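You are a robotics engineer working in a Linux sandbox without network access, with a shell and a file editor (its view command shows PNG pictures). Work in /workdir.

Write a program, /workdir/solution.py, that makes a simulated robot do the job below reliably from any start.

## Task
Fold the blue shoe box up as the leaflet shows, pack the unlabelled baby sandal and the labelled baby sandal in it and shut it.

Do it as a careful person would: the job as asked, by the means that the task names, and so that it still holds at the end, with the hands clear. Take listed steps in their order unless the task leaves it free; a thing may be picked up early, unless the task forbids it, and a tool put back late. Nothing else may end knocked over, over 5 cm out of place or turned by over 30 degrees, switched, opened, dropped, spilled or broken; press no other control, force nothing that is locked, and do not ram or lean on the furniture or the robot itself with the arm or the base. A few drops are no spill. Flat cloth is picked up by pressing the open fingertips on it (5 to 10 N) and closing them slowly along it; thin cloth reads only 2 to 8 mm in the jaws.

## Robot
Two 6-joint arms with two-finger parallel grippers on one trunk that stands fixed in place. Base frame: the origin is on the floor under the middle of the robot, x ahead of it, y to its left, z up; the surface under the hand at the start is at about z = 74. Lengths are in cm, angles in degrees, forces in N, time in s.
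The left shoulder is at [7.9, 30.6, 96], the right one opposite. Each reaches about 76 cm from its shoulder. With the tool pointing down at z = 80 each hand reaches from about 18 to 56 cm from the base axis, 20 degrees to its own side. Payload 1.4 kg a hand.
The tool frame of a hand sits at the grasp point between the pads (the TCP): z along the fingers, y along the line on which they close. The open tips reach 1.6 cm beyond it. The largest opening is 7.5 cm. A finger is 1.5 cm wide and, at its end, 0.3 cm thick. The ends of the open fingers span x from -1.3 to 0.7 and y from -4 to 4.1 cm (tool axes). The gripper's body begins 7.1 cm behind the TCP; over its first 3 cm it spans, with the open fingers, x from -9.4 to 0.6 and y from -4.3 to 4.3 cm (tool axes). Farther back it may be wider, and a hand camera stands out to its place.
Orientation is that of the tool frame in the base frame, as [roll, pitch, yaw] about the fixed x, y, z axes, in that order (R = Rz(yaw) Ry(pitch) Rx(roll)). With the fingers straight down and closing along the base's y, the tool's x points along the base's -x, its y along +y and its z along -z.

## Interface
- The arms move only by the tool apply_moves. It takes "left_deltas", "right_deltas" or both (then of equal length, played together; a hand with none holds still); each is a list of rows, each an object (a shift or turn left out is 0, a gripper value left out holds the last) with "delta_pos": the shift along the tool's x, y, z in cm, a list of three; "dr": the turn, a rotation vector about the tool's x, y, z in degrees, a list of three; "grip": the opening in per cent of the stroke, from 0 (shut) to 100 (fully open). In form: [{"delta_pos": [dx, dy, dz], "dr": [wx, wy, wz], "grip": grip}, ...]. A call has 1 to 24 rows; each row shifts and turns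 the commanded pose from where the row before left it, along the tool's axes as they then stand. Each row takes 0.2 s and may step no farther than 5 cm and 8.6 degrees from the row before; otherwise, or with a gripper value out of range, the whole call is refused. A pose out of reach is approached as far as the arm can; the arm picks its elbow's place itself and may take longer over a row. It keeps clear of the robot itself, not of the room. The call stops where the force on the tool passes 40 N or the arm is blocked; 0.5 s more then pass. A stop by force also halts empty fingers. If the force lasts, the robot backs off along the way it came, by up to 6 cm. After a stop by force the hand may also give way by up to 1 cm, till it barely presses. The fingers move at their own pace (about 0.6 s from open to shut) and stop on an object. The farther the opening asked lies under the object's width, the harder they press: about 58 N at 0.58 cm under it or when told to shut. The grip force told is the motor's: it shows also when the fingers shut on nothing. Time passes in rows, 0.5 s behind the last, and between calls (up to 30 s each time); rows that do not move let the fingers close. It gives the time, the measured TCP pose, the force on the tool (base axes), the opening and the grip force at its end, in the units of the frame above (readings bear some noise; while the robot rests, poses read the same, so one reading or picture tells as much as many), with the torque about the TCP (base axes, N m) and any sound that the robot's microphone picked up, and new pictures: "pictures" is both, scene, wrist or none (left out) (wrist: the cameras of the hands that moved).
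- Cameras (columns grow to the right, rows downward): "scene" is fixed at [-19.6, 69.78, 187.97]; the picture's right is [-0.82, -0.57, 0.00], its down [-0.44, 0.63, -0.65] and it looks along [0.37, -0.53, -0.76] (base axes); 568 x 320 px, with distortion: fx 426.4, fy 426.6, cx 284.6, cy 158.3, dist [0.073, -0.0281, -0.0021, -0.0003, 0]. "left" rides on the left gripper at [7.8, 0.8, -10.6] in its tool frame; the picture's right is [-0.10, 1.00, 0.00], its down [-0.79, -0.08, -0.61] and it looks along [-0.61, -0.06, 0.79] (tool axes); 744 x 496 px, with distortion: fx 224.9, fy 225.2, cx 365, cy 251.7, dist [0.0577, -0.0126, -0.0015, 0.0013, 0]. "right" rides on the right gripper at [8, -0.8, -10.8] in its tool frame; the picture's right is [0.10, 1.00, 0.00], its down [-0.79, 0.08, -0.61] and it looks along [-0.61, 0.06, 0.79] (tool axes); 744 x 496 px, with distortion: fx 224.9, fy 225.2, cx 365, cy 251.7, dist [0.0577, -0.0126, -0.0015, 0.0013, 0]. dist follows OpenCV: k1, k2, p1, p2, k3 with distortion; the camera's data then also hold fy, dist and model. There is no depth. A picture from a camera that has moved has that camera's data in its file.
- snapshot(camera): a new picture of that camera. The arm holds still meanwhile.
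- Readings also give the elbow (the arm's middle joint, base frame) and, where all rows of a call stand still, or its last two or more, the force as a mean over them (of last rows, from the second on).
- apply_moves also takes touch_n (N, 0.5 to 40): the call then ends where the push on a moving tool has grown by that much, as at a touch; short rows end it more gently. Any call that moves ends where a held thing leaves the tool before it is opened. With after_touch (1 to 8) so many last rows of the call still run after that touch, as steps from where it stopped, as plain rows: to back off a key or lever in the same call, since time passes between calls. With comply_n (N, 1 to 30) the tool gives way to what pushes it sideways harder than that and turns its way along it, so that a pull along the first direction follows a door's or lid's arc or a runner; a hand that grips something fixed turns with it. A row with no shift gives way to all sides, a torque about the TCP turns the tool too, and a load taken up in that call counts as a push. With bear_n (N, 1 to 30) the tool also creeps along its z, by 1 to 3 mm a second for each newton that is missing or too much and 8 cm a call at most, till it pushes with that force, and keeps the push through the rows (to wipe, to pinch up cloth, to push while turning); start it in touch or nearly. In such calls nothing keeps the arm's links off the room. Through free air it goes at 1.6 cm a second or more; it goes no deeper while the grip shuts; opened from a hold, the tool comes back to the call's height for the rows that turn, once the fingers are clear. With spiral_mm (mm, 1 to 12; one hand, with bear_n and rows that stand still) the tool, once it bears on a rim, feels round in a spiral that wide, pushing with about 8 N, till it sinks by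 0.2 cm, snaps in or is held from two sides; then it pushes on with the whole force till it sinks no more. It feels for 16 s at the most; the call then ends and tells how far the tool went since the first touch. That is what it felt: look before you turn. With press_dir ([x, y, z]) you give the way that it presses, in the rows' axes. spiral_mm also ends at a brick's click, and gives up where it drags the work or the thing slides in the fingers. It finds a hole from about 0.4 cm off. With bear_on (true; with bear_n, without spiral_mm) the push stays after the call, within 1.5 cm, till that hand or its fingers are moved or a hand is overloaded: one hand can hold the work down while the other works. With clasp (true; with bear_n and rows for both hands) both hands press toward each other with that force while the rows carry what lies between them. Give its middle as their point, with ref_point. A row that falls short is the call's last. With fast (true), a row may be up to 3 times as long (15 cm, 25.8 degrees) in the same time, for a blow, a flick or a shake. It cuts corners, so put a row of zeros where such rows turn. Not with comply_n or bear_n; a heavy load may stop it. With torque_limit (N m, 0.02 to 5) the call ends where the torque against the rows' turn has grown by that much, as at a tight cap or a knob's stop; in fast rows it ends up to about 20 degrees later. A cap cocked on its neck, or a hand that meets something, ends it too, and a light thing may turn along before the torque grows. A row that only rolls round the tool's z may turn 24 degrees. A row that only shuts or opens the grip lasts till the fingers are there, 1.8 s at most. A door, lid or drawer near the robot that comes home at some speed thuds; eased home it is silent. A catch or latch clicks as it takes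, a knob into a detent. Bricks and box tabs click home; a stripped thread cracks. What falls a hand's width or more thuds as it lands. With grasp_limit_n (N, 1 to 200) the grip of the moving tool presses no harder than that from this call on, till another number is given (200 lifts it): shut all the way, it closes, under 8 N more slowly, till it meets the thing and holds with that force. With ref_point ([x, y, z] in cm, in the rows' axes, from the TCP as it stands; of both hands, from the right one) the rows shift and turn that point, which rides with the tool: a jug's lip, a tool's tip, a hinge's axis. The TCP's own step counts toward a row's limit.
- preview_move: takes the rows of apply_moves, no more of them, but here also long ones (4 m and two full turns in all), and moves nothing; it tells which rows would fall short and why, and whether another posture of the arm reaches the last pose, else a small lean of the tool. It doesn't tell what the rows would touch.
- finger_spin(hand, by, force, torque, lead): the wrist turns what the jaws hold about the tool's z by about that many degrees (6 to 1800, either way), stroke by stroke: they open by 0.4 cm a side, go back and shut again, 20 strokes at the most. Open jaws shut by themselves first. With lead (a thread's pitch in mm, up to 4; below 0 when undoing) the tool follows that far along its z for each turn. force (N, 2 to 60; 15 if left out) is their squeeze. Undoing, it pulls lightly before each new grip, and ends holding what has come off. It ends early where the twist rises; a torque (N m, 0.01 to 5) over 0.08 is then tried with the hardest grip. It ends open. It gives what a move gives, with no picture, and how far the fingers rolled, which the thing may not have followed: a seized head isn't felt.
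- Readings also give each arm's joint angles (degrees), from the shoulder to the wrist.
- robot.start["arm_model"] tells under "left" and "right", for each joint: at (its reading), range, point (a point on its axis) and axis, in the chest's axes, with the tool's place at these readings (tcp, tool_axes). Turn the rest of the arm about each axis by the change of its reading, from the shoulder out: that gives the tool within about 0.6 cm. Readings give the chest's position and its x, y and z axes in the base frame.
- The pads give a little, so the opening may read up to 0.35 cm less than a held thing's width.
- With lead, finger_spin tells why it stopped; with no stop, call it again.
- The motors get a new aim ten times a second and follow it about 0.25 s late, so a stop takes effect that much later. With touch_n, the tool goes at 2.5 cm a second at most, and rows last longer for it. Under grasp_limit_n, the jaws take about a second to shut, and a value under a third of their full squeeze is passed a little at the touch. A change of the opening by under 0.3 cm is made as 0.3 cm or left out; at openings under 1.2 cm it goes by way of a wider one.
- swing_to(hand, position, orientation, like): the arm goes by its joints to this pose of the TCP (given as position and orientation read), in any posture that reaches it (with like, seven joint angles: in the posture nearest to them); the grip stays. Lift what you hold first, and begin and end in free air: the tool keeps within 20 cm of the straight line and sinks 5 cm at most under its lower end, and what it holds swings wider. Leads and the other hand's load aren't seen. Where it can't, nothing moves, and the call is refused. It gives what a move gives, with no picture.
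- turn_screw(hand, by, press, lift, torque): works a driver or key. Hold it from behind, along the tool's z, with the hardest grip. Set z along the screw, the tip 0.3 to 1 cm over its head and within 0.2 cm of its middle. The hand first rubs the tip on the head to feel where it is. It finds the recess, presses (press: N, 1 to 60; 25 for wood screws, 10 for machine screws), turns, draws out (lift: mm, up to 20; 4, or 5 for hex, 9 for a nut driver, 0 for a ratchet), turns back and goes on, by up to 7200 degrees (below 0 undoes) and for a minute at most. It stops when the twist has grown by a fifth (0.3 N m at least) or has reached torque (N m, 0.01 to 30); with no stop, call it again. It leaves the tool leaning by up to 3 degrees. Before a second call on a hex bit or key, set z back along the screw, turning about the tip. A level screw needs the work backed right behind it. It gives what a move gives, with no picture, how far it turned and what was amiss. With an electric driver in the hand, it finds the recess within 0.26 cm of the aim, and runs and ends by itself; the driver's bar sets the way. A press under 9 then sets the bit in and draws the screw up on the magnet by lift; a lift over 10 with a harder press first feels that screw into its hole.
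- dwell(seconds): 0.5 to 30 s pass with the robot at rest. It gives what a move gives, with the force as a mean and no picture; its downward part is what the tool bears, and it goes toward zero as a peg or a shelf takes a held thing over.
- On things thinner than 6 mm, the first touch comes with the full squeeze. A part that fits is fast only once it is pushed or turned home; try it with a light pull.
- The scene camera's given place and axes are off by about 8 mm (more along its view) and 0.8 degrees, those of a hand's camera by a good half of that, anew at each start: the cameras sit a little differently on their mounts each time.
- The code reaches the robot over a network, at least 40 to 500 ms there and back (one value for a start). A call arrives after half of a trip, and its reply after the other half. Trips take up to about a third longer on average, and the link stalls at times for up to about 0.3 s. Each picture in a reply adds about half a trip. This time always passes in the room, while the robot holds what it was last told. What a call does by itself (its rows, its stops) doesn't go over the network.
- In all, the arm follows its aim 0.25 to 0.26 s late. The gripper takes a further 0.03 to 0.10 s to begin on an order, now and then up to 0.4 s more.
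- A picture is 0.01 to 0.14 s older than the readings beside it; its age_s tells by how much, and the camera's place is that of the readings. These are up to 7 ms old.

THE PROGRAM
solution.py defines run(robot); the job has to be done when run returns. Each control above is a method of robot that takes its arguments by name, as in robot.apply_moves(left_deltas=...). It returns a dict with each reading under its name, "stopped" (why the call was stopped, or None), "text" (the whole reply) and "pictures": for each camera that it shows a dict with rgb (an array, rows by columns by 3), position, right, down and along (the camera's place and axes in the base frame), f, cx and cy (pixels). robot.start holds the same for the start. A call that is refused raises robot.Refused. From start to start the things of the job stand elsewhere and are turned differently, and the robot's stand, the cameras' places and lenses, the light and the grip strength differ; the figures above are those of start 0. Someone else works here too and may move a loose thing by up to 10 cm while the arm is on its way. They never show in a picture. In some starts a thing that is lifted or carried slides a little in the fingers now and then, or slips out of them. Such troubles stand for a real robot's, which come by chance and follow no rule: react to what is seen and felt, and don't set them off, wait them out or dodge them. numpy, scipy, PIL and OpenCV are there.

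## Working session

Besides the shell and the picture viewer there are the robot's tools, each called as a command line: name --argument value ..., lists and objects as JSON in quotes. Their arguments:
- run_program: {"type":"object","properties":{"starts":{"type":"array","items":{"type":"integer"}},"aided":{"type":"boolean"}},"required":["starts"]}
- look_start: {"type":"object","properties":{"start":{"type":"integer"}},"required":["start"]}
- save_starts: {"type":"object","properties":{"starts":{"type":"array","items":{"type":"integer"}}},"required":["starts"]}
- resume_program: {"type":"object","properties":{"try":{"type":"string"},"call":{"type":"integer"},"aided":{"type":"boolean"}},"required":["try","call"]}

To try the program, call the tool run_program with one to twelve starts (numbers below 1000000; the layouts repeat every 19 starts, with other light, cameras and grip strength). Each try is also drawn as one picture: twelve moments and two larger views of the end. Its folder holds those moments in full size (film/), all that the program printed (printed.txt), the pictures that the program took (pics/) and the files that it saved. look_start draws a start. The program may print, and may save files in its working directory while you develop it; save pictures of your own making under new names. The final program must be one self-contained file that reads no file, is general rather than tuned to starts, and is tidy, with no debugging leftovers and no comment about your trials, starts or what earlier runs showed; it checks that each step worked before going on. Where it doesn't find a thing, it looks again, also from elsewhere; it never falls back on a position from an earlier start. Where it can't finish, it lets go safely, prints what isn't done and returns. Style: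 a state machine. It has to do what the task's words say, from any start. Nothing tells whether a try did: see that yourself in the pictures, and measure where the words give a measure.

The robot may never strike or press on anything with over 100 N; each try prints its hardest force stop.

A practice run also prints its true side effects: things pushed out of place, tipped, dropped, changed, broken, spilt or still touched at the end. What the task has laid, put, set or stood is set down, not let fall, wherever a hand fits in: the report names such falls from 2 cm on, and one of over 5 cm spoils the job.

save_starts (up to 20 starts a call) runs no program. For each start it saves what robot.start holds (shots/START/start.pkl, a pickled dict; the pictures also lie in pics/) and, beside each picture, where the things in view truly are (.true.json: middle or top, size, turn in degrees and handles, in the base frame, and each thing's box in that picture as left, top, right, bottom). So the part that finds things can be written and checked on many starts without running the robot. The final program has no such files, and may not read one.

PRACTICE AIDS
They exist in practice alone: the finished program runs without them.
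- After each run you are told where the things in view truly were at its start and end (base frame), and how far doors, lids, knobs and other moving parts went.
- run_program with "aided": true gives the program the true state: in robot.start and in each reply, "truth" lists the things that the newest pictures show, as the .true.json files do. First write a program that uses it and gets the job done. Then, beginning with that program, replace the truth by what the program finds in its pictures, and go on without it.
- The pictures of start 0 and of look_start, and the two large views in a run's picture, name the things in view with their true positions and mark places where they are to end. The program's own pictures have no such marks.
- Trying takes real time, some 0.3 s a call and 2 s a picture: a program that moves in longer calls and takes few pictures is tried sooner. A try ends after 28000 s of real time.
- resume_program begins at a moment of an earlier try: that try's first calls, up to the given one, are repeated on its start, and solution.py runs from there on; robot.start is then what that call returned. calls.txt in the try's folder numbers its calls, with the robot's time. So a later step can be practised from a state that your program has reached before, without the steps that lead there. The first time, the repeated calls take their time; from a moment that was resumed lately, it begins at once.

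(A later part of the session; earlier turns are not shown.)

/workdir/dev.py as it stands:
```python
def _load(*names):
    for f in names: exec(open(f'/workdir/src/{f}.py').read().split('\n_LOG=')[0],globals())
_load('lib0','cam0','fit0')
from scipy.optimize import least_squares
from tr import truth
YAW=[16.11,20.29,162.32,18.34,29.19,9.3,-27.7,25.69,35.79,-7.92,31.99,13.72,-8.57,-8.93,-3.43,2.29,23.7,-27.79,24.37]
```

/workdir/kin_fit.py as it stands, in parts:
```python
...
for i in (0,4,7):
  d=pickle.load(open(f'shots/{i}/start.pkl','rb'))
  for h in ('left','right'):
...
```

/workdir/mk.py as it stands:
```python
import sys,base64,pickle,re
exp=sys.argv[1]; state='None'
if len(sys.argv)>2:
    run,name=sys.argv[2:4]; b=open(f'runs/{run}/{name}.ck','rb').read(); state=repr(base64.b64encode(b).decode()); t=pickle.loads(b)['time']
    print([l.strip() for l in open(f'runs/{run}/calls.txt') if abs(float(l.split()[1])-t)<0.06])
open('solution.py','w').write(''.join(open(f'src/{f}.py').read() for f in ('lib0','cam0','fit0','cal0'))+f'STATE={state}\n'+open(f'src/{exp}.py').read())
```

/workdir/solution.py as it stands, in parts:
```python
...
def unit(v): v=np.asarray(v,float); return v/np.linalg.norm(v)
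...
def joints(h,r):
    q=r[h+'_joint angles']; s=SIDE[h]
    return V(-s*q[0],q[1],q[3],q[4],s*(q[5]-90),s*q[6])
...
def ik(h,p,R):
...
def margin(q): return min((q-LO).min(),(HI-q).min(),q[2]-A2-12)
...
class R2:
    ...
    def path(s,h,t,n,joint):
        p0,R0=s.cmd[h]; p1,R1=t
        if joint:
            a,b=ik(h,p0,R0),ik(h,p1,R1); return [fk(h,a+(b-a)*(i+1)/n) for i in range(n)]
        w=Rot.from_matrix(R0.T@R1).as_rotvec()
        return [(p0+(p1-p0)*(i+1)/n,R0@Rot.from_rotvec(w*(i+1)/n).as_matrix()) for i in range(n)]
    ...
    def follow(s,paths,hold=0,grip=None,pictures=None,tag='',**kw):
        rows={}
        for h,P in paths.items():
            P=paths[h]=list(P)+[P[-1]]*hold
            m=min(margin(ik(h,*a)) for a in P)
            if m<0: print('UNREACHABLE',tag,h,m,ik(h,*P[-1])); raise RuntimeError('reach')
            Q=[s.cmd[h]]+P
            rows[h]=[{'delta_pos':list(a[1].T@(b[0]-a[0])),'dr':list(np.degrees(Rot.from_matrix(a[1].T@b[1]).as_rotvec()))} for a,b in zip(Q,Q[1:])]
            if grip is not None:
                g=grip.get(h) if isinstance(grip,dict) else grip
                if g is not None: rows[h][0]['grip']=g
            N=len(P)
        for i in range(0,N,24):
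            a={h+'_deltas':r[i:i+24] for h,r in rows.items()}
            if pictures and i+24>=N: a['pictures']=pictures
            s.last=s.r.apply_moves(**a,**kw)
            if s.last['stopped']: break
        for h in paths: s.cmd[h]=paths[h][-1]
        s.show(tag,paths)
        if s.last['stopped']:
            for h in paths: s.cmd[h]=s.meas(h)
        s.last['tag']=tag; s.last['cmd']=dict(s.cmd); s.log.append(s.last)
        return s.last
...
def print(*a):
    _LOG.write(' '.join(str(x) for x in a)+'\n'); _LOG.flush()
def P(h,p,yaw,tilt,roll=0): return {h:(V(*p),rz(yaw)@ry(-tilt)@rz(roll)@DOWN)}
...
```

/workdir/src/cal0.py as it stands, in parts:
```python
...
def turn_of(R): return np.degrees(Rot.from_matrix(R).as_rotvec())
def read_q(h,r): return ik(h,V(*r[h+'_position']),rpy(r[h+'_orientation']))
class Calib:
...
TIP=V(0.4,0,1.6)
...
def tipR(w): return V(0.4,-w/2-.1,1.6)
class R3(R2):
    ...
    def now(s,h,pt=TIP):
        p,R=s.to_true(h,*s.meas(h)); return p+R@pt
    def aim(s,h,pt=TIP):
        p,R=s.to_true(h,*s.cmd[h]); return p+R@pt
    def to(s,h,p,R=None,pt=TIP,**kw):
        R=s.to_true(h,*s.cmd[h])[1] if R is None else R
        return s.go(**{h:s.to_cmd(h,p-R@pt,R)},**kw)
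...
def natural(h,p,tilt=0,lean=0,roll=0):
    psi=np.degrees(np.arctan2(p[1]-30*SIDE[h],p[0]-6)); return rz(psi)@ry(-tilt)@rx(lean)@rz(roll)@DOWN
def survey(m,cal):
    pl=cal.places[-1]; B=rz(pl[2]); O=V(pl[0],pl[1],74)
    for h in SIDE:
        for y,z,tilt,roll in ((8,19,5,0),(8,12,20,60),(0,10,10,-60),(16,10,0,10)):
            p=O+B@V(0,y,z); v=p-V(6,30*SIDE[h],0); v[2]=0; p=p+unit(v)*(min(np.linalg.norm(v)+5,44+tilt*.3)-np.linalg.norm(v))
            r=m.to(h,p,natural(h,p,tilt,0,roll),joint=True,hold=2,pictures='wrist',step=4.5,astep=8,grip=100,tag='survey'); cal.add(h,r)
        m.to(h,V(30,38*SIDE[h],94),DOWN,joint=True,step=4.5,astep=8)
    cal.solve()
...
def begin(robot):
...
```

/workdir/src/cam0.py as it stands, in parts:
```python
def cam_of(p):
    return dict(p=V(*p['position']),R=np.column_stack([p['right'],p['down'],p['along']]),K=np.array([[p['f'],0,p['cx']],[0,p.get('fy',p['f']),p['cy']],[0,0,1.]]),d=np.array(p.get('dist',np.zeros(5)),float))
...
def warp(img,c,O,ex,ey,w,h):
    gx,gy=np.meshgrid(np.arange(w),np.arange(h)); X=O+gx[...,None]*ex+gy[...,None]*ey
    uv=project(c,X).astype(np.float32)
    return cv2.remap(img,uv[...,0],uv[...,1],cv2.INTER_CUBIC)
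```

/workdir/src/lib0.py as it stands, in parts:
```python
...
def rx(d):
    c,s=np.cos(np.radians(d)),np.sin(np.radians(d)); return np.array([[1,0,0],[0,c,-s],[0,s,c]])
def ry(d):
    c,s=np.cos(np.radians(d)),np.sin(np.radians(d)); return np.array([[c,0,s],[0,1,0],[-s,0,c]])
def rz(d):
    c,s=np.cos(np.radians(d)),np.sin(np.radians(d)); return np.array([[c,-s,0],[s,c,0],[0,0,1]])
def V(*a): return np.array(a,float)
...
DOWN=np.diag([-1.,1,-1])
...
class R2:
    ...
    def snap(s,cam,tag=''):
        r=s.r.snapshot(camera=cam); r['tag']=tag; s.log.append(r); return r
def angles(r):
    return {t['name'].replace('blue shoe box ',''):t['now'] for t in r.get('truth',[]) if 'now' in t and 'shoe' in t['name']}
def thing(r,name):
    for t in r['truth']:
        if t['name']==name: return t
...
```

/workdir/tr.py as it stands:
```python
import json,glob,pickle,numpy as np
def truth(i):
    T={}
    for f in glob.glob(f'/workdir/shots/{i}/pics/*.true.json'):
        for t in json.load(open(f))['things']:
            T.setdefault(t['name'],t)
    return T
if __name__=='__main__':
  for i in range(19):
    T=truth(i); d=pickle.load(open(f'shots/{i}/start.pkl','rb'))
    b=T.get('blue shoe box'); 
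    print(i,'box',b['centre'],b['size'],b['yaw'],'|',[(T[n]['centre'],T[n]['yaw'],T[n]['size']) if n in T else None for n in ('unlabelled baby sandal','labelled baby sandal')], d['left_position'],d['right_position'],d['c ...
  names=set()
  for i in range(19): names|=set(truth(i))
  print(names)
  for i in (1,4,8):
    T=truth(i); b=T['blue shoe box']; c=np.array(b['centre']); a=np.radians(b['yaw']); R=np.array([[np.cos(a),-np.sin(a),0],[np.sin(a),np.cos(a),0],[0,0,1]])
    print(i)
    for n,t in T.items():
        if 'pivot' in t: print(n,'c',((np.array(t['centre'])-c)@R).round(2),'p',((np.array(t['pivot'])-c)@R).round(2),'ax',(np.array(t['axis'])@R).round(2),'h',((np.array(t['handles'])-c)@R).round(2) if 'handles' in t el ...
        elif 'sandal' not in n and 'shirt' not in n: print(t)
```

run_program --starts '[15]' --aided true

```text
start 15: the program crashed; ended at 2 s after 2 calls; force stops 0; side effects: none; picture: runs/007_start15/film.png
truly, at the start (base frame, cm): blue shoe box middle [36.0, -11.9, 74.1], turned 2.0 degrees; unlabelled baby sandal middle [31.0, 37.4, 76.6], turned -78.0 degrees; blue shoe box inside top [36.0, -11.7, 74.2], turned 2.0 degrees; labelled baby sandal middle [30.4, -47.1, 76.6], turned 114.0 degrees; folded child t-shirt middle [35.1, 60.8, 79.1], turned -90.0 degrees; blue shoe box lid flap middle [34.5, 23.9, 74.1], turned to 0.0 degrees (shut 90.0, open 0.0); folded child t-shirt middle [35.3, 61.5, 77.1], turned -89.0 degrees; folded child t-shirt middle [34.1, 60.9, 75.0], turned -91.0 degrees; tape dispenser middle [-7.0, -73.0, 99.6], turned -160.0 degrees; blue shoe box lid middle [35.0, 12.5, 74.1], turned to -0.0 degrees (shut 90.0, open 0.0); blue shoe box left lid wing middle [24.1, 12.4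, 74.1], turned to -0.0 degrees (shut 90.0, open 0.0); blue shoe box inner wall middle [36.8, -31.4, 74.1], turned to -0.0 degrees (shut 90.0, open 0.0); blue shoe box left front ear middle [24.5, -24.1, 74.1], turned to -0.0 degrees (shut 90.0, open 0.0); blue shoe box wall top middle [36.6, -27.9, 74.1], turned to -0.0 degrees (shut 90.0, open 0.0); blue shoe box right lid wing middle [45.8, 13.3, 74.1], turned to 0.0 degrees (shut 90.0, open 0.0); blue shoe box front wall middle [36.5, -24.3, 74.1], turned to -0.0 degrees (shut 90.0, open 0.0)
truly, at the end (base frame, cm): blue shoe box middle [36.0, -11.9, 74.1], turned 2.0 degrees; unlabelled baby sandal middle [31.0, 37.4, 76.6], turned -78.0 degrees; blue shoe box inside top [36.0, -11.7, 74.2], turned 2.0 degrees; labelled baby sandal middle [30.4, -47.1, 76.6], turned 114.0 degrees; blue shoe box inner wall middle [36.8, -31.4, 74.1], turned to -0.0 degrees (shut 90.0, open 0.0); blue shoe box wall top middle [36.6, -27.9, 74.1], turned to -0.0 degrees (shut 90.0, open 0.0); blue shoe box lid flap middle [34.5, 23.9, 74.1], turned to 0.0 degrees (shut 90.0, open 0.0); blue shoe box left front ear middle [24.5, -24.1, 74.1], turned to -0.0 degrees (shut 90.0, open 0.0); blue shoe box front wall middle [36.5, -24.3, 74.1], turned to -0.0 degrees (shut 90.0, open 0.0); folded child t-shirt middle [35.1, 60.8, 79.1], turned -90.0 degrees; folded child t-shirt middle [35.3, 61.5, 77.1], turned -89.0 degrees; folded child t-shirt middle [34.1, 60.9, 75.0], turned -91.0 degrees; blue shoe box right front ear middle [48.4, -23.1, 74.1], turned to -0.0 degrees (shut 90.0, open 0.0); blue shoe box lid middle [35.0, 12.5, 74.1], turned to -0.0 degrees (shut 90.0, open 0.0); blue shoe box left lid wing middle [24.1, 12.4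, 74.1], turned to -0.0 degrees (shut 90.0, open 0.0); blue shoe box left side middle [24.0, -12.3, 74.1], turned to -0.0 degrees (shut 90.0, open 0.0)
truly, parts that move: blue shoe box lid flap turns from 90 (shut) to 0 (open) degrees: 0 at the start, 0 to 0 on the way, 0 at the end; blue shoe box lid turns from 90 (shut) to 0 (open) degrees: -0 at the start, -0 to -0 on the way, -0 at the end; blue shoe box left lid wing turns from 90 (shut) to 0 (open) degrees: -0 at the start, -0 to -0 on the way, -0 at the end; blue shoe box inner wall turns from 90 (shut) to 0 (open) degrees: -0 at the start, -0 to -0 on the way, -0 at the end; blue shoe box left front ear turns from 90 (shut) to 0 (open) degrees: -0 at the start, -0 to -0 on the way, -0 at the end; blue shoe box wall top turns from 90 (shut) to 0 (open) degrees: -0 at the start, -0 to -0 on the way, -0 at the end; blue shoe box right lid wing turns from 90 (shut) to 0 (open) degrees: 0 at the start, 0 to 0 on the way, 0 at the end; blue shoe box front wall turns from 90 (shut) to 0 (open) degrees: -0 at the start, -0 to -0 on the way, -0 at the end
Traceback (most recent call last):
  File "solution.py", line 269, in run
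    m=begin(robot); pl=m.cal.places[-1]; B=rz(pl[2]); O=V(pl[0],pl[1],m.cal.table)
  File "solution.py", line 265, in begin
    survey(m,cal); checkpoint(m,'survey')
    ~~~~~~^^^^^^^
  File "solution.py", line 252, in survey
    r=m.to(h,p,natural(h,p,tilt,0,roll),joint=True,hold=2,pictures='wrist',step=4.5,astep=8,grip=100,tag='survey'); cal.add(h,r)
  File "solution.py", line 242, in to
    return s.go(**{h:s.to_cmd(h,p-R@pt,R)},**kw)
           ~~~~^^^^^^^^^^^^^^^^^^^^^^^^^^^^^^^^^
  File "solution.py", line 64, in go
    return s.follow({h:s.path(h,t,n,joint) for h,t in tg.items()},**kw)
           ~~~~~~~~^^^^^^^^^^^^^^^^^^^^^^^^^^^^^^^^^^^^^^^^^^^^^^^^^^^^
  File "solution.py", line 70, in follow
    if m<0: print('UNREACHABLE',tag,h,m,ik(h,*P[-1])); raise RuntimeError('reach')
                                                       ^^^^^^^^^^^^^^^^^^^^^^^^^^^
RuntimeError: reach
```

```bash
cd /workdir; cat > lg.sh <<'E'
#!/bin/bash
d=$(ls -dt runs/*/ | head -1); echo $d; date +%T; grep -E "${1:-##|view|calib|CHECK|stopped|UNRE}" $d/log.txt | cut -c1-${2:-260}
E
chmod +x lg.sh; ./lg.sh
```

```text
runs/007_start15/
21:08:16
UNREACHABLE survey left -4.923923474065106 [-48.76  58.91  23.16  92.92   0.     0.  ]
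```

```bash
cd /workdir; python3 - <<'E'
s=open('src/cal0.py').read()
s=s.replace("v[2]=0; p=p+unit(v)*(min(np.linalg.norm(v)+5,44+tilt*.3)-np.linalg.norm(v))","v[2]=0; p=p+unit(v)*7\n            while margin(ik(h,p-natural(h,p,tilt,0,roll)@TIP,natural(h,p,tilt,0,roll)))<7 or p[0]>54: p=p-unit(v)")
open('src/cal0.py','w').write(s)
E
cat > dry.py <<'E'
import sys,os,pickle,numpy as np,copy
from scipy.spatial.transform import Rotation as Rot
os.makedirs('/tmp/dry',exist_ok=True); src=open('/workdir/solution.py').read(); os.chdir('/tmp/dry')
G={}; exec(src,G); st=int(sys.argv[1]) if len(sys.argv)>1 else 15
sys.path.insert(0,'/workdir'); from tr import truth
class Mock:
    class Refused(Exception): pass
    def __init__(s):
        s.start=pickle.load(open(f'/workdir/shots/{st}/start.pkl','rb')); s.start['truth']=list(truth(st).values()); s.t=0; s.n=0
        s.P={h:(np.array(s.start[h+'_position']),G['rpy'](s.start[h+'_orientation'])) for h in ('left','right')}; s.w={'left':7.5,'right':7.5}
        if G.get('STATE'):
            import base64; s.P=dict(pickle.loads(base64.b64decode(G['STATE']))['cmd']); s.start=s.reply()
    def reply(s):
        r=dict(s.start); s.t+=.6; s.n+=1; r['time']=round(s.t,1)
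        for h,(p,R) in s.P.items():
            r[h+'_position']=list(p); r[h+'_orientation']=list(Rot.from_matrix(R).as_euler('xyz',degrees=True)); r[h+'_width']=s.w[h]
            q=G['ik'](h,p,R); k=G['SIDE'][h]; r[h+'_joint angles']=[-k*q[0],q[1],0,q[2],q[3],90+k*q[4],k*q[5]]
        return r
    def swing_to(s,hand,position,orientation): s.P[hand]=(np.array(position),G['rpy'](orientation)); return s.reply()
    def snapshot(s,camera): return s.reply()
    def dwell(s,seconds): return s.reply()
    def apply_moves(s,**k):
        for h in s.P:
            rows=k.get(h+'_deltas',[]); assert len(rows)<=24
            for r in rows:
                p,R=s.P[h]; d=np.array(r.get('delta_pos',[0,0,0.])); w=np.array(r.get('dr',[0,0,0.]))
                assert np.linalg.norm(d)<=5 and np.linalg.norm(w)<=8.6,(d,w)
                s.P[h]=(p+R@d,R@Rot.from_rotvec(np.radians(w)).as_matrix()); s.w[h]=r.get('grip',s.w[h]/.075)*.075
        s.t+=.2*max(len(k.get(h+'_deltas',[])) for h in s.P)
        return s.reply()
import warnings; warnings.simplefilter('ignore')
m=Mock()
try: G['run'](m); print('dry ok',m.n,'calls',round(m.t),'s')
except Exception:
    import traceback; print(traceback.format_exc()[-700:]); print(open('log.txt').read()[-300:])
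E
python3 mk.py e2; python3 dry.py 15
```

```text
dry ok 44 calls 74 s
```

run_program --starts '[15]' --aided true

```text
start 15: the program ran to its end; ended at 83 s after 44 calls; force stops 0; side effects: bx box is still touched; picture: runs/008_start15/film.png
truly, at the start (base frame, cm): blue shoe box middle [36.0, -11.9, 74.1], turned 2.0 degrees; unlabelled baby sandal middle [31.0, 37.4, 76.6], turned -78.0 degrees; blue shoe box inside top [36.0, -11.7, 74.2], turned 2.0 degrees; labelled baby sandal middle [30.4, -47.1, 76.6], turned 114.0 degrees; folded child t-shirt middle [35.1, 60.8, 79.1], turned -90.0 degrees; blue shoe box lid flap middle [34.5, 23.9, 74.1], turned to 0.0 degrees (shut 90.0, open 0.0); folded child t-shirt middle [35.3, 61.5, 77.1], turned -89.0 degrees; folded child t-shirt middle [34.1, 60.9, 75.0], turned -91.0 degrees; tape dispenser middle [-7.0, -73.0, 99.6], turned -160.0 degrees; blue shoe box lid middle [35.0, 12.5, 74.1], turned to -0.0 degrees (shut 90.0, open 0.0); blue shoe box left lid wing middle [24.1, 12.4, 74.1], turned to -0.0 degrees (shut 90.0, open 0.0); blue shoe box inner wall middle [36.8, -31.4, 74.1], turned to -0.0 degrees (shut 90.0, open 0.0); blue shoe box left front ear middle [24.5, -24.1, 74.1], turned to -0.0 degrees (shut 90.0, open 0.0); blue shoe box wall top middle [36.6, -27.9, 74.1], turned to -0.0 degrees (shut 90.0, open 0.0); blue shoe box right lid wing middle [45.8, 13.3, 74.1], turned to 0.0 degrees (shut 90.0, open 0.0); blue shoe box front wall middle [36.5, -24.3, 74.1], turned to -0.0 degrees (shut 90.0, open 0.0)
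truly, at the end (base frame, cm): blue shoe box middle [36.0, -11.9, 74.1], turned 2.0 degrees; unlabelled baby sandal middle [31.0, 37.4, 76.6], turned -78.0 degrees; blue shoe box inside top [36.0, -11.7, 74.2], turned 2.0 degrees; labelled baby sandal middle [30.4, -47.1, 76.6], turned 114.0 degrees; blue shoe box inner wall middle [36.8, -31.4, 74.1], turned to -0.0 degrees (shut 90.0, open 0.0); blue shoe box back wall middle [35.5, 0.5, 74.1], turned to 0.0 degrees (shut 90.0, open 0.0); blue shoe box wall top middle [36.6, -27.9, 74.1], turned to -0.0 degrees (shut 90.0, open 0.0); blue shoe box right side middle [47.9, -11.4, 74.1], turned to 0.0 degrees (shut 90.0, open 0.0); blue shoe box left side middle [24.0, -12.4, 74.1], turned to 0.0 degrees (shut 90.0, open 0.0); blue shoe box front wall middle [36.5, -24.3, 74.1], turned to 0.0 degrees (shut 90.0, open 0.0); blue shoe box right back ear middle [47.5, 0.3, 74.1], turned to 0.0 degrees (shut 90.0, open 0.0); blue shoe box left back ear middle [23.6, -0.6, 74.1], turned to 0.0 degrees (shut 90.0, open 0.0); blue shoe box left front ear middle [24.5, -24.1, 74.1], turned to -0.0 degrees (shut 90.0, open 0.0); blue shoe box right front ear middle [48.4, -23.1, 74.1], turned to -0.0 degrees (shut 90.0, open 0.0); blue shoe box lid middle [35.0, 12.5, 74.1], turned to -0.0 degrees (shut 90.0, open 0.0); blue shoe box right lid wing middle [45.8, 13.3, 74.1], turned to 0.0 degrees (shut 90.0, open 0.0)
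truly, parts that move: blue shoe box lid flap turns from 90 (shut) to 0 (open) degrees: 0 at the start, 0 to 0 on the way, 0 at the end; blue shoe box lid turns from 90 (shut) to 0 (open) degrees: -0 at the start, -0 to -0 on the way, -0 at the end; blue shoe box left lid wing turns from 90 (shut) to 0 (open) degrees: -0 at the start, -0 to -0 on the way, -0 at the end; blue shoe box inner wall turns from 90 (shut) to 0 (open) degrees: -0 at the start, -0 to -0 on the way, -0 at the end; blue shoe box left front ear turns from 90 (shut) to 0 (open) degrees: -0 at the start, -0 to -0 on the way, -0 at the end; blue shoe box wall top turns from 90 (shut) to 0 (open) degrees: -0 at the start, -0 to -0 on the way, -0 at the end; blue shoe box right lid wing turns from 90 (shut) to 0 (open) degrees: 0 at the start, 0 to 0 on the way, 0 at the end; blue shoe box front wall turns from 90 (shut) to 0 (open) degrees: -0 at the start, -0 to -0 on the way, 0 at the end
```

```bash
cd /workdir; ./lg.sh
```

```text
runs/008_start15/
21:11:29
view left 189 0.37 [0.63 0.4  0.04 2.54 2.38 0.73]
view left 122 0.28 [ 0.71  0.52 -0.52  2.47  2.57  0.24]
view left 125 0.4 [ 0.91  0.98 -0.83  3.36  2.27  0.84]
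view left 155 0.39 [ 0.94  0.5  -0.03  1.91  2.7   0.75]
view right 174 0.38 [-1.12  1.18  0.2  -0.48 -2.46 -1.13]
view right 135 0.35 [-1.77  0.2   0.58 -0.58 -2.47 -1.97]
view right 113 0.26 [-0.18  1.02  0.1  -0.48 -2.82 -1.25]
view right 136 0.37 [-1.44  1.03  0.13 -0.42 -2.93 -1.29]
calib 46 8 L [ 1.04  0.78  0.67  1.45 -0.02  0.17 -0.11 -0.07  0.08  0.15  0.54 -0.19] R [ 0.66 -0.03 -0.12 -0.74 -1.33 -0.77 -0.03  0.81 -0.24  0.24 -0.05  0.2 ] 73.8 [ 35.84 -11.85   2.69] [True, True]
CHECKPOINT survey 38.5
   ## press tip [-0.07  2.98  1.53] aim [-0.  3.  1.] F [0.5, 0.0, 0.1] ([36.0, -11.9, 74.1], 2.0) {}
   ## press tip [-0.04  2.98  1.13] aim [-0.   3.   0.6] F [0.0, -0.4, 0.0] ([36.0, -11.9, 74.1], 2.0) {}
   ## press tip [-0.07  3.05  0.55] aim [-0.   3.   0.3] F [-1.8, 2.2, 0.0] ([36.0, -11.9, 74.1], 2.0) {}
   ## press tip [-0.05  2.99  0.52] aim [0.  3.  0.1] F [-1.4, 1.2, 0.5] ([36.0, -11.9, 74.1], 2.0) {}
   ## press tip [-0.06  2.98  0.51] aim [-0.   3.  -0.1] F [-0.6, 1.7, 2.5] ([36.0, -11.9, 74.1], 2.0) {}
   ## press tip [-0.05  2.99  0.49] aim [-0.   3.  -0.3] F [0.0, -0.6, 3.5] ([36.0, -11.9, 74.1], 2.0) {}
   ## press tip [-0.05  2.99  0.48] aim [-0.   3.  -0.5] F [-0.2, -0.2, 3.5] ([36.0, -11.9, 74.1], 2.0) {}
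   ## press tip [-0.03  3.01  0.47] aim [-0.   3.  -0.7] F [-1.2, 2.2, 3.8] ([36.0, -11.9, 74.1], 2.0) {}
CHECKPOINT hold 55.4
   ## press tip [ -0.01 -24.66   1.36] aim [  0.  -24.5   1. ] F [-0.3, -0.9, 0.6] ([36.0, -11.9, 74.1], 2.0) {}
   ## press tip [  0.04 -24.64   0.81] aim [  0.  -24.5   0.5] F [-0.5, -0.1, 0.2] ([36.0, -11.9, 74.1], 2.0) {}
   ## press tip [  0.07 -24.68   0.64] aim [ -0.  -24.5   0.3] F [0.6, -0.1, 0.5] ([36.0, -11.9, 74.1], 2.0) {}
   ## press tip [  0.09 -24.67   0.49] aim [ -0.  -24.5   0.1] F [0.5, 0.1, 0.6] ([36.0, -11.9, 74.1], 2.0) {}
   ## press tip [  0.1  -24.69   0.33] aim [ -0.  -24.5  -0.1] F [1.7, -1.4, 1.8] ([36.0, -11.9, 74.1], 2.0) {}
   ## press tip [  0.12 -24.74   0.31] aim [ -0.  -24.5  -0.3] F [0.3, -0.1, 2.6] ([36.0, -11.9, 74.1], 2.0) {}
   ## slide tip [  0.16 -24.55   0.3 ] aim [ -0.  -23.5  -0.2] F [2.0, -2.7, 3.7] ([36.0, -11.9, 74.1], 2.0) {}
   ## slide tip [  0.2  -24.39   0.26] aim [  0.  -23.   -0.2] F [2.0, -3.6, 4.0] ([36.0, -11.9, 74.1], 2.0) {}
   ## slide tip [  0.22 -24.04   0.27] aim [  0.  -22.6  -0.2] F [0.1, -2.7, 3.8] ([36.0, -11.9, 74.1], 2.0) {}
   ## slide tip [  0.28 -23.86   0.28] aim [ -0.  -22.2  -0.2] F [1.8, -3.8, 3.3] ([36.0, -11.9, 74.1], 2.0) {}
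   ## slide tip [  0.31 -23.5    0.26] aim [  0.  -21.8  -0.2] F [0.5, -3.9, 3.9] ([36.0, -11.9, 74.1], 2.0) {}
   ## lift tip [  0.33 -22.59   0.32] aim [ -0.   -21.74   0.2 ] F [-0.3, -1.7, 0.6] ([36.0, -11.9, 74.1], 2.0) {}
   ## lift tip [  0.27 -22.57   0.34] aim [ -0.   -21.62   0.6 ] F [0.9, -2.4, -0.1] ([36.0, -11.9, 74.1], 2.0) {}
   ## lift tip [  0.16 -21.82   0.67] aim [ -0.  -21.5   1. ] F [0.6, -0.8, -0.9] ([36.0, -11.9, 74.1], 2.0) {}
   ## lift tip [ -0.04 -21.56   1.18] aim [ -0.   -21.35   1.5 ] F [0.4, -0.5, -0.6] ([36.0, -11.9, 74.1], 2.0) {}
   ## lift tip [ -0.03 -21.5    1.69] aim [  0.  -21.2   2. ] F [0.7, -0.4, -0.7] ([36.0, -11.9, 74.1], 2.0) {}
   ## lift tip [ -0.22 -21.1    2.68] aim [  0.  -20.9   3. ] F [0.0, -1.0, -0.5] ([36.0, -11.9, 74.1], 2.0) {}
   ## off tip [ -0.02 -26.9    3.13] aim [  0. -27.   3.] F [-2.5, 0.9, 1.0] ([36.0, -11.9, 74.1], 2.0) {}
```

```bash
cd /workdir; cat > mont.py <<'E'
import cv2, numpy as np,glob,sys,os
# mont.py [run|-] cols scale crop(x0,y0,x1,y1|-) files-substrings...
run=sys.argv[1]; run=max(glob.glob('runs/*/'),key=os.path.getmtime) if run=='-' else f'runs/{run}/'
cols=int(sys.argv[2]); sc=float(sys.argv[3]); crop=None if sys.argv[4]=='-' else list(map(int,sys.argv[4].split(',')))
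F=sorted(f for f in glob.glob(run+'pics/*.png') if not os.path.basename(f).startswith('000'))
sel=[]
for a in sys.argv[5:]:
    if ':' in a:
        k,i,j=a.split(':'); sel+=[f for f in F if k in os.path.basename(f)][int(i) if i else None:int(j) if j else None]
    else: sel+=[f for f in F if a in os.path.basename(f)]
ims=[]
for f in sel:
    im=cv2.imread(f)
    if 'scene' in f: im=cv2.resize(im,(744,419),interpolation=cv2.INTER_CUBIC); im=np.vstack([im,np.zeros((77,744,3),np.uint8)])
    else: im=cv2.rotate(im,cv2.ROTATE_180)
    if crop: im=im[crop[1]:crop[3],crop[0]:crop[2]]
    im=(255*(im/255.)**0.8).astype(np.uint8)
    im=cv2.resize(im,None,fx=sc,fy=sc,interpolation=cv2.INTER_AREA if sc<1 else cv2.INTER_CUBIC); cv2.putText(im,os.path.basename(f)[:-4],(4,14),0,.5,(0,255,255),1); ims.append(im)
while len(ims)%cols: ims.append(ims[0]*0)
cv2.imwrite('v/a.png',np.vstack([np.hstack(ims[i:i+cols]) for i in range(0,len(ims),cols)]))
E
python3 mont.py - 3 1.5 200,130,560,400 right:-3:
cat > src/e2.py <<'E'
def run(robot):
    m=begin(robot); pl=m.cal.places[-1]; B=rz(pl[2]); O=V(pl[0],pl[1],m.cal.table+.3)
    W=lambda *a: O+B@V(*a)
    def st(tag,h='right',pt=TIP):
        b=thing(m.last,'blue shoe box'); print('   ##',tag,'tip',B.T@(m.now(h,pt)-O),'F',m.last[h+'_contact_force'],b and (b['centre'][:2],b['yaw']),{k:v for k,v in angles(m.last).items() if abs(v)>.2})
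    m.to('left',W(0,3,-2.8),hold=2); st('press','left')
    trials=[('pad0',B@rx(0)@DOWN,tipR(7.5),100),('pad10',B@rx(10)@DOWN,tipR(7.5),100),('pad45',B@rx(45)@DOWN,tipR(7.5),100),('pad58',B@rx(58)@DOWN,tipR(7.5),100),
      ('back0',B@rx(0)@rz(90)@DOWN,TIP,0),('back40',B@rx(40)@rz(90)@DOWN,TIP,0),('front0',B@rz(-90)@DOWN,TIP,0),('front15',B@rx(15)@rz(-90)@DOWN,TIP,0),('front35',B@rx(35)@rz(-90)@DOWN,TIP,0)]
    for name,R,pt,g in trials:
        m.to('right',W(0,-24.2,4),R,pt=pt,joint=True,grip=g)
        m.to('right',W(0,-24.2,-.5),pt=pt,hold=1,step=1.5); st(name+' down',pt=pt)
        m.to('right',W(0,-20.3,-.3),pt=pt,hold=1,step=.7); st(name+' in',pt=pt)
        m.to('right',W(0,-20.6,.8),pt=pt,hold=1,step=.3); st(name+' up',pt=pt)
        m.to('right',W(0,-20.6,1.8),pt=pt,hold=1,step=.3,pictures='wrist'); st(name+' up',pt=pt)
        m.to('right',W(0,-25,3),pt=pt,hold=1); st('off',pt=pt)
E
python3 mk.py e2 008_start15 hold; python3 dry.py 15
```

```text
['21 55.4 s apply_moves']
Traceback (most recent call last):
  File "/workdir/dry.py", line 33, in <module>
    try: G['run'](m); print('dry ok',m.n,'calls',round(m.t),'s')
         ~~~~~~~~^^^
  File "<string>", line 278, in run
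  File "<string>", line 242, in to
  File "<string>", line 64, in go
  File "<string>", line 70, in follow
RuntimeError: reach

, 2.0) {}
 right t 51.4 cmd [ 36.6  -36.36  78.55] err [ 0. -0.  0.] [-0. -0. -0.] F [0.6, 0.3, -0.8] w 0.0 q [ -4.  24. 124.  33.   1.  97.]  
   ## off tip [ -0. -25.   3.] F [0.6, 0.3, -0.8] ([36.0, -11.9], 2.0) {}
UNREACHABLE  right -6.212941255437002 [-24.8   34.99 107.01  59.63  36.33 124.21]
```

View /workdir/v/a.png

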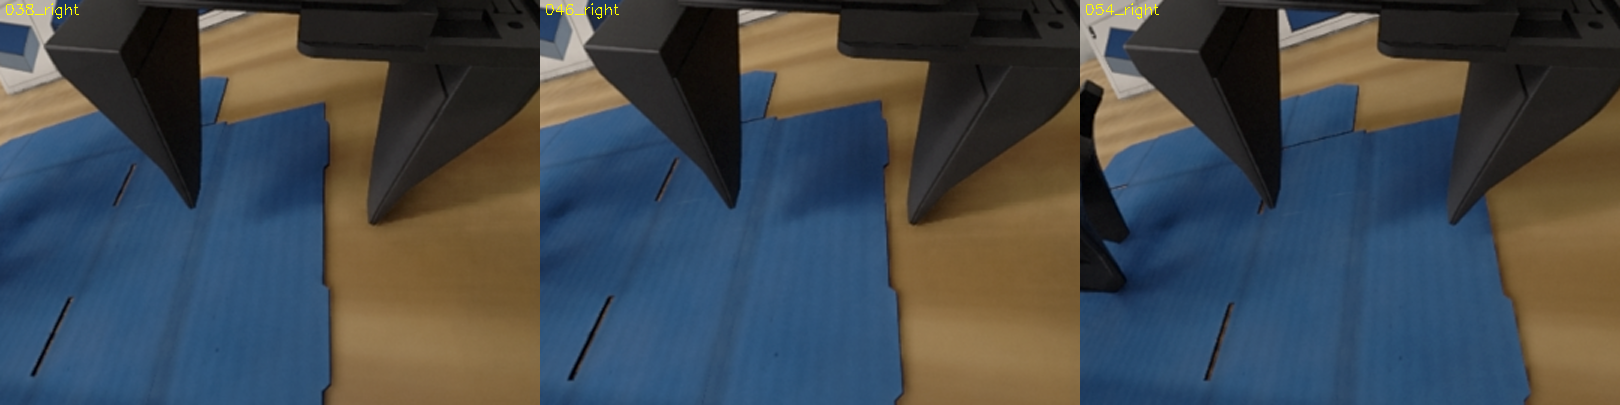

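```bash
cd /workdir; sed -i "s/('back40',B@rx(40)@rz(90)/('back40',B@rx(40)@rz(75)/" src/e2.py; python3 mk.py e2 008_start15 hold; python3 dry.py 15
```

```text
['21 55.4 s apply_moves']
dry ok 57 calls 95 s
```

resume_program --try "008_start15" --call 21 --aided true

```text
start 15: the program ran to its end; ended at 161 s after 56 calls; force stops 0; side effects: bx box is still touched; picture: runs/009_start15/film.png
truly, at the start (base frame, cm): blue shoe box middle [36.0, -11.9, 74.1], turned 2.0 degrees; unlabelled baby sandal middle [31.0, 37.4, 76.6], turned -78.0 degrees; blue shoe box inside top [36.0, -11.7, 74.2], turned 2.0 degrees; labelled baby sandal middle [30.4, -47.1, 76.6], turned 114.0 degrees; folded child t-shirt middle [35.1, 60.8, 79.1], turned -90.0 degrees; blue shoe box lid flap middle [34.5, 23.9, 74.1], turned to 0.0 degrees (shut 90.0, open 0.0); folded child t-shirt middle [35.3, 61.5, 77.1], turned -89.0 degrees; folded child t-shirt middle [34.1, 60.9, 75.0], turned -91.0 degrees; tape dispenser middle [-7.0, -73.0, 99.6], turned -160.0 degrees; blue shoe box lid middle [35.0, 12.5, 74.1], turned to -0.0 degrees (shut 90.0, open 0.0); blue shoe box left lid wing middle [24.1, 12.4, 74.1], turned to -0.0 degrees (shut 90.0, open 0.0); blue shoe box inner wall middle [36.8, -31.4, 74.1], turned to -0.0 degrees (shut 90.0, open 0.0); blue shoe box left front ear middle [24.5, -24.1, 74.1], turned to -0.0 degrees (shut 90.0, open 0.0); blue shoe box wall top middle [36.6, -27.9, 74.1], turned to -0.0 degrees (shut 90.0, open 0.0); blue shoe box right lid wing middle [45.8, 13.3, 74.1], turned to 0.0 degrees (shut 90.0, open 0.0); blue shoe box front wall middle [36.5, -24.3, 74.1], turned to -0.0 degrees (shut 90.0, open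 0.0)
truly, at the end (base frame, cm): blue shoe box middle [36.1, -11.9, 74.1], turned 2.0 degrees; unlabelled baby sandal middle [31.0, 37.4, 76.6], turned -78.0 degrees; blue shoe box inside top [36.1, -11.8, 74.2], turned 2.0 degrees; labelled baby sandal middle [27.3, -45.2, 76.6], turned 121.0 degrees; blue shoe box inner wall middle [36.9, -31.5, 74.1], turned to 0.2 degrees (shut 90.0, open 0.0); blue shoe box back wall middle [35.6, 0.4, 74.1], turned to 0.0 degrees (shut 90.0, open 0.0); blue shoe box wall top middle [36.7, -27.9, 74.1], turned to 0.1 degrees (shut 90.0, open 0.0); blue shoe box right side middle [48.1, -11.5, 74.1], turned to 0.0 degrees (shut 90.0, open 0.0); blue shoe box left side middle [24.2, -12.4, 74.1], turned to 0.0 degrees (shut 90.0, open 0.0); blue shoe box front wall middle [36.6, -24.3, 74.1], turned to -0.0 degrees (shut 90.0, open 0.0); blue shoe box right back ear middle [47.6, 0.2, 74.1], turned to 0.0 degrees (shut 90.0, open 0.0); blue shoe box left back ear middle [23.7, -0.7, 74.1], turned to 0.1 degrees (shut 90.0, open 0.0); blue shoe box left front ear middle [24.7, -24.1, 74.1], turned to -0.0 degrees (shut 90.0, open 0.0); blue shoe box right front ear middle [48.5, -23.2, 74.1], turned to -0.0 degrees (shut 90.0, open 0.0); blue shoe box lid middle [35.2, 12.4, 74.1], turned to -0.0 degrees (shut 90.0, open 0.0); blue shoe box right lid wing middle [46.0, 13.2, 74.1], turned to 0.0 degrees (shut 90.0, open 0.0)
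truly, parts that move: blue shoe box lid flap turns from 90 (shut) to 0 (open) degrees: 0 at the start, 0 to 0 on the way, 0 at the end; blue shoe box lid turns from 90 (shut) to 0 (open) degrees: -0 at the start, -0 to -0 on the way, -0 at the end; blue shoe box left lid wing turns from 90 (shut) to 0 (open) degrees: -0 at the start, -0 to -0 on the way, -0 at the end; blue shoe box inner wall turns from 90 (shut) to 0 (open) degrees: -0 at the start, -0 to 3.9 on the way, 0.2 at the end; blue shoe box left front ear turns from 90 (shut) to 0 (open) degrees: -0 at the start, -0 to -0 on the way, -0 at the end; blue shoe box wall top turns from 90 (shut) to 0 (open) degrees: -0 at the start, -0.3 to 4.1 on the way, 0.1 at the end; blue shoe box right lid wing turns from 90 (shut) to 0 (open) degrees: 0 at the start, 0 to 0 on the way, 0 at the end; blue shoe box front wall turns from 90 (shut) to 0 (open) degrees: -0 at the start, -0 to 4.7 on the way, -0 at the end
```

```bash
cd /workdir; ./lg.sh '##|stopped' 170 | grep -v off
```

```text
runs/009_start15/
21:16:40
   ## press tip [-0.    2.96  0.03] F [-3.3, 4.6, 9.2] ([36.0, -11.9], 2.0) {}
   ## pad0 down tip [  0.04 -24.36   0.14] F [-1.5, 0.1, 5.3] ([36.0, -11.9], 2.0) {'inner wall': 0.3, 'wall top': -0.3}
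   ## pad0 in tip [  0.02 -20.86   0.25] F [-1.0, -0.5, 0.3] ([36.0, -11.9], 2.0) {'inner wall': 0.3}
   ## pad0 up tip [ -0.25 -20.99   0.58] F [-3.9, 0.7, 0.2] ([36.0, -11.9], 2.0) {'inner wall': 0.3}
   ## pad0 up tip [ -0.19 -20.97   1.57] F [-3.5, 0.1, -0.1] ([36.1, -11.9], 2.0) {'inner wall': 0.3}
   ## pad10 down tip [  0.1  -24.33  -0.17] F [0.4, -0.2, 2.5] ([36.1, -11.9], 2.0) {'inner wall': 0.3}
   ## pad10 in tip [  0.18 -22.61  -0.22] F [1.6, -6.4, -0.1] ([36.1, -12.0], 2.0) {}
   ## pad10 up tip [  0.12 -22.62   0.71] F [0.5, -4.4, -0.7] ([36.1, -11.9], 2.0) {'inner wall': 1.1, 'wall top': 1.3, 'front wall': 2.8}
   ## pad10 up tip [  0.12 -22.53   1.6 ] F [0.0, -3.0, -1.4] ([36.1, -11.9], 2.0) {'inner wall': 2.8, 'wall top': 3.1, 'front wall': 4.7}
   ## pad45 down tip [  0.14 -24.23   0.29] F [-0.9, 0.4, 4.3] ([36.1, -12.0], 2.0) {'inner wall': 0.8, 'wall top': 0.7}
   ## pad45 in tip [  0.59 -22.56   0.22] F [-0.6, -7.2, 6.0] ([36.1, -12.0], 2.0) {'inner wall': 0.8, 'wall top': 0.7}
   ## pad45 up tip [  0.59 -22.57   0.25] F [1.9, -5.9, 0.1] ([36.1, -12.0], 2.0) {'inner wall': 0.8, 'wall top': 0.7}
   ## pad45 up tip [  0.03 -20.97   1.37] F [0.9, -0.1, -0.4] ([36.1, -12.0], 2.0) {'inner wall': 0.8, 'wall top': 0.7}
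   ## pad58 down tip [  0.67 -24.06   1.57] F [0.5, 1.8, 4.7] ([36.1, -12.0], 2.0) {'inner wall': 0.7, 'wall top': 0.7}
   ## pad58 in tip [  0.65 -22.61   0.39] F [1.5, -8.9, 6.1] ([36.1, -12.0], 2.0) {'inner wall': 0.4}
   ## pad58 up tip [  0.65 -22.62   0.45] F [1.8, -7.7, 2.2] ([36.1, -11.9], 2.0) {'inner wall': 0.4}
   ## pad58 up tip [  0.6  -22.62   0.74] F [5.1, -7.7, -3.5] ([36.1, -11.9], 2.0) {'inner wall': 0.4, 'wall top': 0.5, 'front wall': 0.9}
   ## back0 down tip [  0.18 -24.16  -0.37] F [-0.7, -0.2, 0.4] ([36.1, -11.9], 2.0) {'inner wall': 0.6, 'wall top': 0.8}
   ## back0 in tip [  0.13 -23.53   0.32] F [0.5, -7.9, -0.1] ([36.1, -11.9], 2.0) {'inner wall': 2.3, 'wall top': 2.4, 'front wall': 0.3}
   ## back0 up tip [  0.14 -23.45   1.3 ] F [0.2, -6.2, -0.4] ([36.1, -11.9], 2.0) {'inner wall': 3.9, 'wall top': 4.1, 'front wall': 2.7}
   ## back0 up tip [ -0.17 -20.95   1.59] F [-0.3, -0.2, -1.2] ([36.1, -11.9], 2.0) {'inner wall': 0.5, 'wall top': 0.3}
   ## back40 down tip [  0.19 -24.34   0.22] F [-1.1, -1.8, 7.0] ([36.1, -11.9], 2.0) {'inner wall': 0.5, 'wall top': 0.3}
   ## back40 in tip [  0.72 -22.54   0.16] F [0.0, -7.3, 6.3] ([36.1, -11.9], 2.0) {}
   ## back40 up tip [  0.54 -22.29   0.38] F [1.2, -3.2, -0.3] ([36.1, -11.9], 2.0) {}
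   ## back40 up tip [ -0.07 -20.88   1.44] F [2.0, -0.9, 0.0] ([36.1, -11.9], 2.0) {}
   ## front0 down tip [  0.15 -24.19  -0.13] F [1.1, -1.2, 1.8] ([36.1, -11.9], 2.0) {}
   ## front0 in tip [  0.37 -22.74  -0.19] F [1.7, -5.8, 2.4] ([36.1, -11.9], 2.0) {}
   ## front0 up tip [  0.27 -22.73   0.43] F [-1.1, -3.2, -0.9] ([36.1, -11.9], 2.0) {'inner wall': 0.9, 'wall top': 1.0, 'front wall': 1.5}
   ## front0 up tip [  0.3  -22.64   1.45] F [-0.4, -4.0, 0.2] ([36.1, -11.9], 2.0) {'inner wall': 2.6, 'wall top': 2.9, 'front wall': 4.0}
   ## front15 down tip [  0.3  -24.3    0.24] F [-2.7, 1.0, 5.8] ([36.1, -11.9], 2.0) {'inner wall': 0.9, 'wall top': 0.7}
   ## front15 in tip [  1.79 -22.72   0.15] F [-0.7, -7.3, 3.9] ([36.1, -11.9], 2.0) {'inner wall': 0.8, 'wall top': 0.7}
   ## front15 up tip [  1.15 -22.73   0.32] F [0.6, -3.8, -0.6] ([36.1, -11.9], 2.0) {'inner wall': 0.8, 'wall top': 0.7}
   ## front15 up tip [ -0.16 -20.82   1.48] F [0.0, -0.8, -0.7] ([36.1, -11.9], 2.0) {'inner wall': 0.7, 'wall top': 0.6}
   ## front35 down tip [  1.82 -24.83   2.5 ] F [1.7, -0.1, 10.7] ([36.1, -11.9], 2.0) {'inner wall': 0.7, 'wall top': 0.6}
   ## front35 in tip [  2.03 -22.89   0.74] F [0.6, -8.1, 8.1] ([36.1, -11.9], 2.0) {'inner wall': 0.7, 'wall top': 0.6}
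   ## front35 up tip [  0.65 -21.3    1.43] F [0.7, -1.4, 1.6] ([36.1, -11.9], 2.0) {}
   ## front35 up tip [ -0.03 -20.72   1.47] F [0.7, -0.6, -0.5] ([36.1, -11.9], 2.0) {}
```

```bash
cd /workdir; cat > t.py <<'E'
from dev import *
ims=[]
for i in range(19):
    T=truth(i); d=pickle.load(open(f'shots/{i}/start.pkl','rb'))
    sh=[t['centre'] for f in ('left','scene') for t in json.load(open(f'shots/{i}/pics/000_{f}.true.json'))['things'] if 'shirt' in t['name'] and t['centre'][2]>79]
    print(i,sh[:1],T['blue shoe box']['centre'],end='; ')
    acc=np.zeros((280,200,3)); cnt=np.zeros((280,200,1))+1e-6
    for cam in ('scene','left','right'):
        p=d['pictures'][cam]; w=warp(p['rgb'],cam_of(p),V(0,70,74),V(.5,0,0),V(0,-.5,0),200,280).astype(float)
        wt=(w.max(2,keepdims=True)>55)*1.+(w[...,:1]-w[...,2:]>30)*5+.01*(w.max(2,keepdims=True)>0); acc+=w*wt; cnt+=wt
    im=(acc/cnt).astype(np.uint8)[...,::-1].copy()
    for x in range(0,100,10): cv2.line(im,(x*2,130),(x*2,150 if x%50 else 170),(0,0,255),1)
    cv2.putText(im,str(i),(2,14),0,.5,(0,255,255)); ims.append(im)
ims+=[ims[0]*0]*2
cv2.imwrite('v/a.png',np.vstack([np.hstack(ims[i:i+7]) for i in range(0,21,7)]))
E
python3 t.py
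cat > src/e2.py <<'E'
def run(robot):
    m=begin(robot); pl=m.cal.places[-1]; B=rz(pl[2]); O=V(pl[0],pl[1],m.cal.table+.3)
    W=lambda *a: O+B@V(*a)
    def st(tag,h='right',pt=TIP):
        b=thing(m.last,'blue shoe box'); print('   ##',tag,'tip',B.T@(m.now(h,pt)-O),'aim',B.T@(m.aim(h,pt)-O),'F',m.last.get(h+'_mean force'),b and (b['centre'],b['yaw']),{k:v for k,v in angles(m.last).items() if abs(v)>.9})
    m.to('left',W(0,3,3)); p=W(1,5,3); m.to('left',p,natural('left',p,25,10),grip=0);m.to('left',W(1,5,-2.8),hold=2); st('press','left')
    R=B@ry(-3)@DOWN; pt=TIP; y=-6
    m.to('right',W(16.3,y,4),R,pt=pt,joint=True,grip=0)
    m.to('right',W(16.3,y,-.5),pt=pt,hold=1,step=1.5); st('down',pt=pt)
    m.to('right',W(13.5,y,-.3),pt=pt,hold=1,step=.7); st('in',pt=pt)
    def arc(a,r): return W(8.6+r*np.cos(np.radians(a)),y,r*np.sin(np.radians(a)))
    for a in (10,20,30,40,50,60):
        m.to('right',arc(a,5.4),hold=3,step=.4); st(f'arc {a}')
    m.snap('right')
    def release(a):
        p=m.aim('right'); m.to('right',p+V(0,0,1),hold=1); m.to('right',W(14,y,9),hold=2,step=1.5); st('released')
    m.to('right',arc(30,5.4),hold=3,step=.4); st('back 30')
    m.to('right',arc(10,5.4),hold=3,step=.4); st('back 10')
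    for a in (30,50,70,90,100):
        m.to('right',arc(a,5.4),hold=3,step=.6); st(f'arc {a}')
    m.snap('right')
    for a in (90,75,60,45):
        m.to('right',arc(a,5.4),hold=3,step=.6); st(f'back {a}')
    for a in (60,90,110,130):
        m.to('right',arc(a,5.4),hold=3,step=.6); st(f'arc {a}')
    m.snap('right')
    for a in (110,90,75,60):
        m.to('right',arc(a,5.4),hold=3,step=.6); st(f'back {a}')
    m.last=robot.dwell(seconds=20); st('wait');m.snap('right')
E
python3 mk.py e2 008_start15 hold; python3 dry.py 15
```

```text
0 [[35.1, 55.8, 79.1]] [31.4, -10.7, 74.1]; 1 [[40.1, 60.8, 79.1]] [40.9, -13.0, 74.1]; 2 [[45.1, 55.8, 79.1]] [51.6, -4.5, 74.1]; 3 [[50.1, 60.8, 79.1]] [51.7, -16.1, 74.1]; 4 [[40.1, 60.8, 79.1]] [39.3, -14.2, 74.1]; 5 [[40.1, 60.8, 79.1]] [47.9, -10.7, 74.1]; 6 [[40.1, 60.8, 79.1]] [38.1, -13.6, 74.1]; 7 [[40.1, 60.8, 79.1]] [38.4, -13.8, 74.1]; 8 [[50.1, 50.8, 79.1]] [48.8, -15.1, 74.1]; 9 [[35.1, 55.8, 79.1]] [36.5, -21.4, 74.1]; 10 [[45.1, 60.8, 79.1]] [46.6, -10.0, 74.1]; 11 [[40.1, 50.8, 79.1]] [44.5, -17.8, 74.1]; 12 [[45.1, 60.8, 79.1]] [44.3, -12.2, 74.1]; 13 [[35.1, 55.8, 79.1]] [36.5, -8.3, 74.1]; 14 [[45.1, 60.8, 79.1]] [47.0, -9.7, 74.1]; 15 [[35.1, 60.8, 79.1]] [36.0, -11.9, 74.1]; 16 [[35.1, 55.8, 79.1]] [37.5, -17.9, 74.1]; 17 [] [35.6, -9.0, 74.1]; 18 [[50.1, 60.8, 79.1]] [54.3, -14.0, 74.1]; ['21 55.4 s apply_moves']
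dry ok 37 calls 62 s
```

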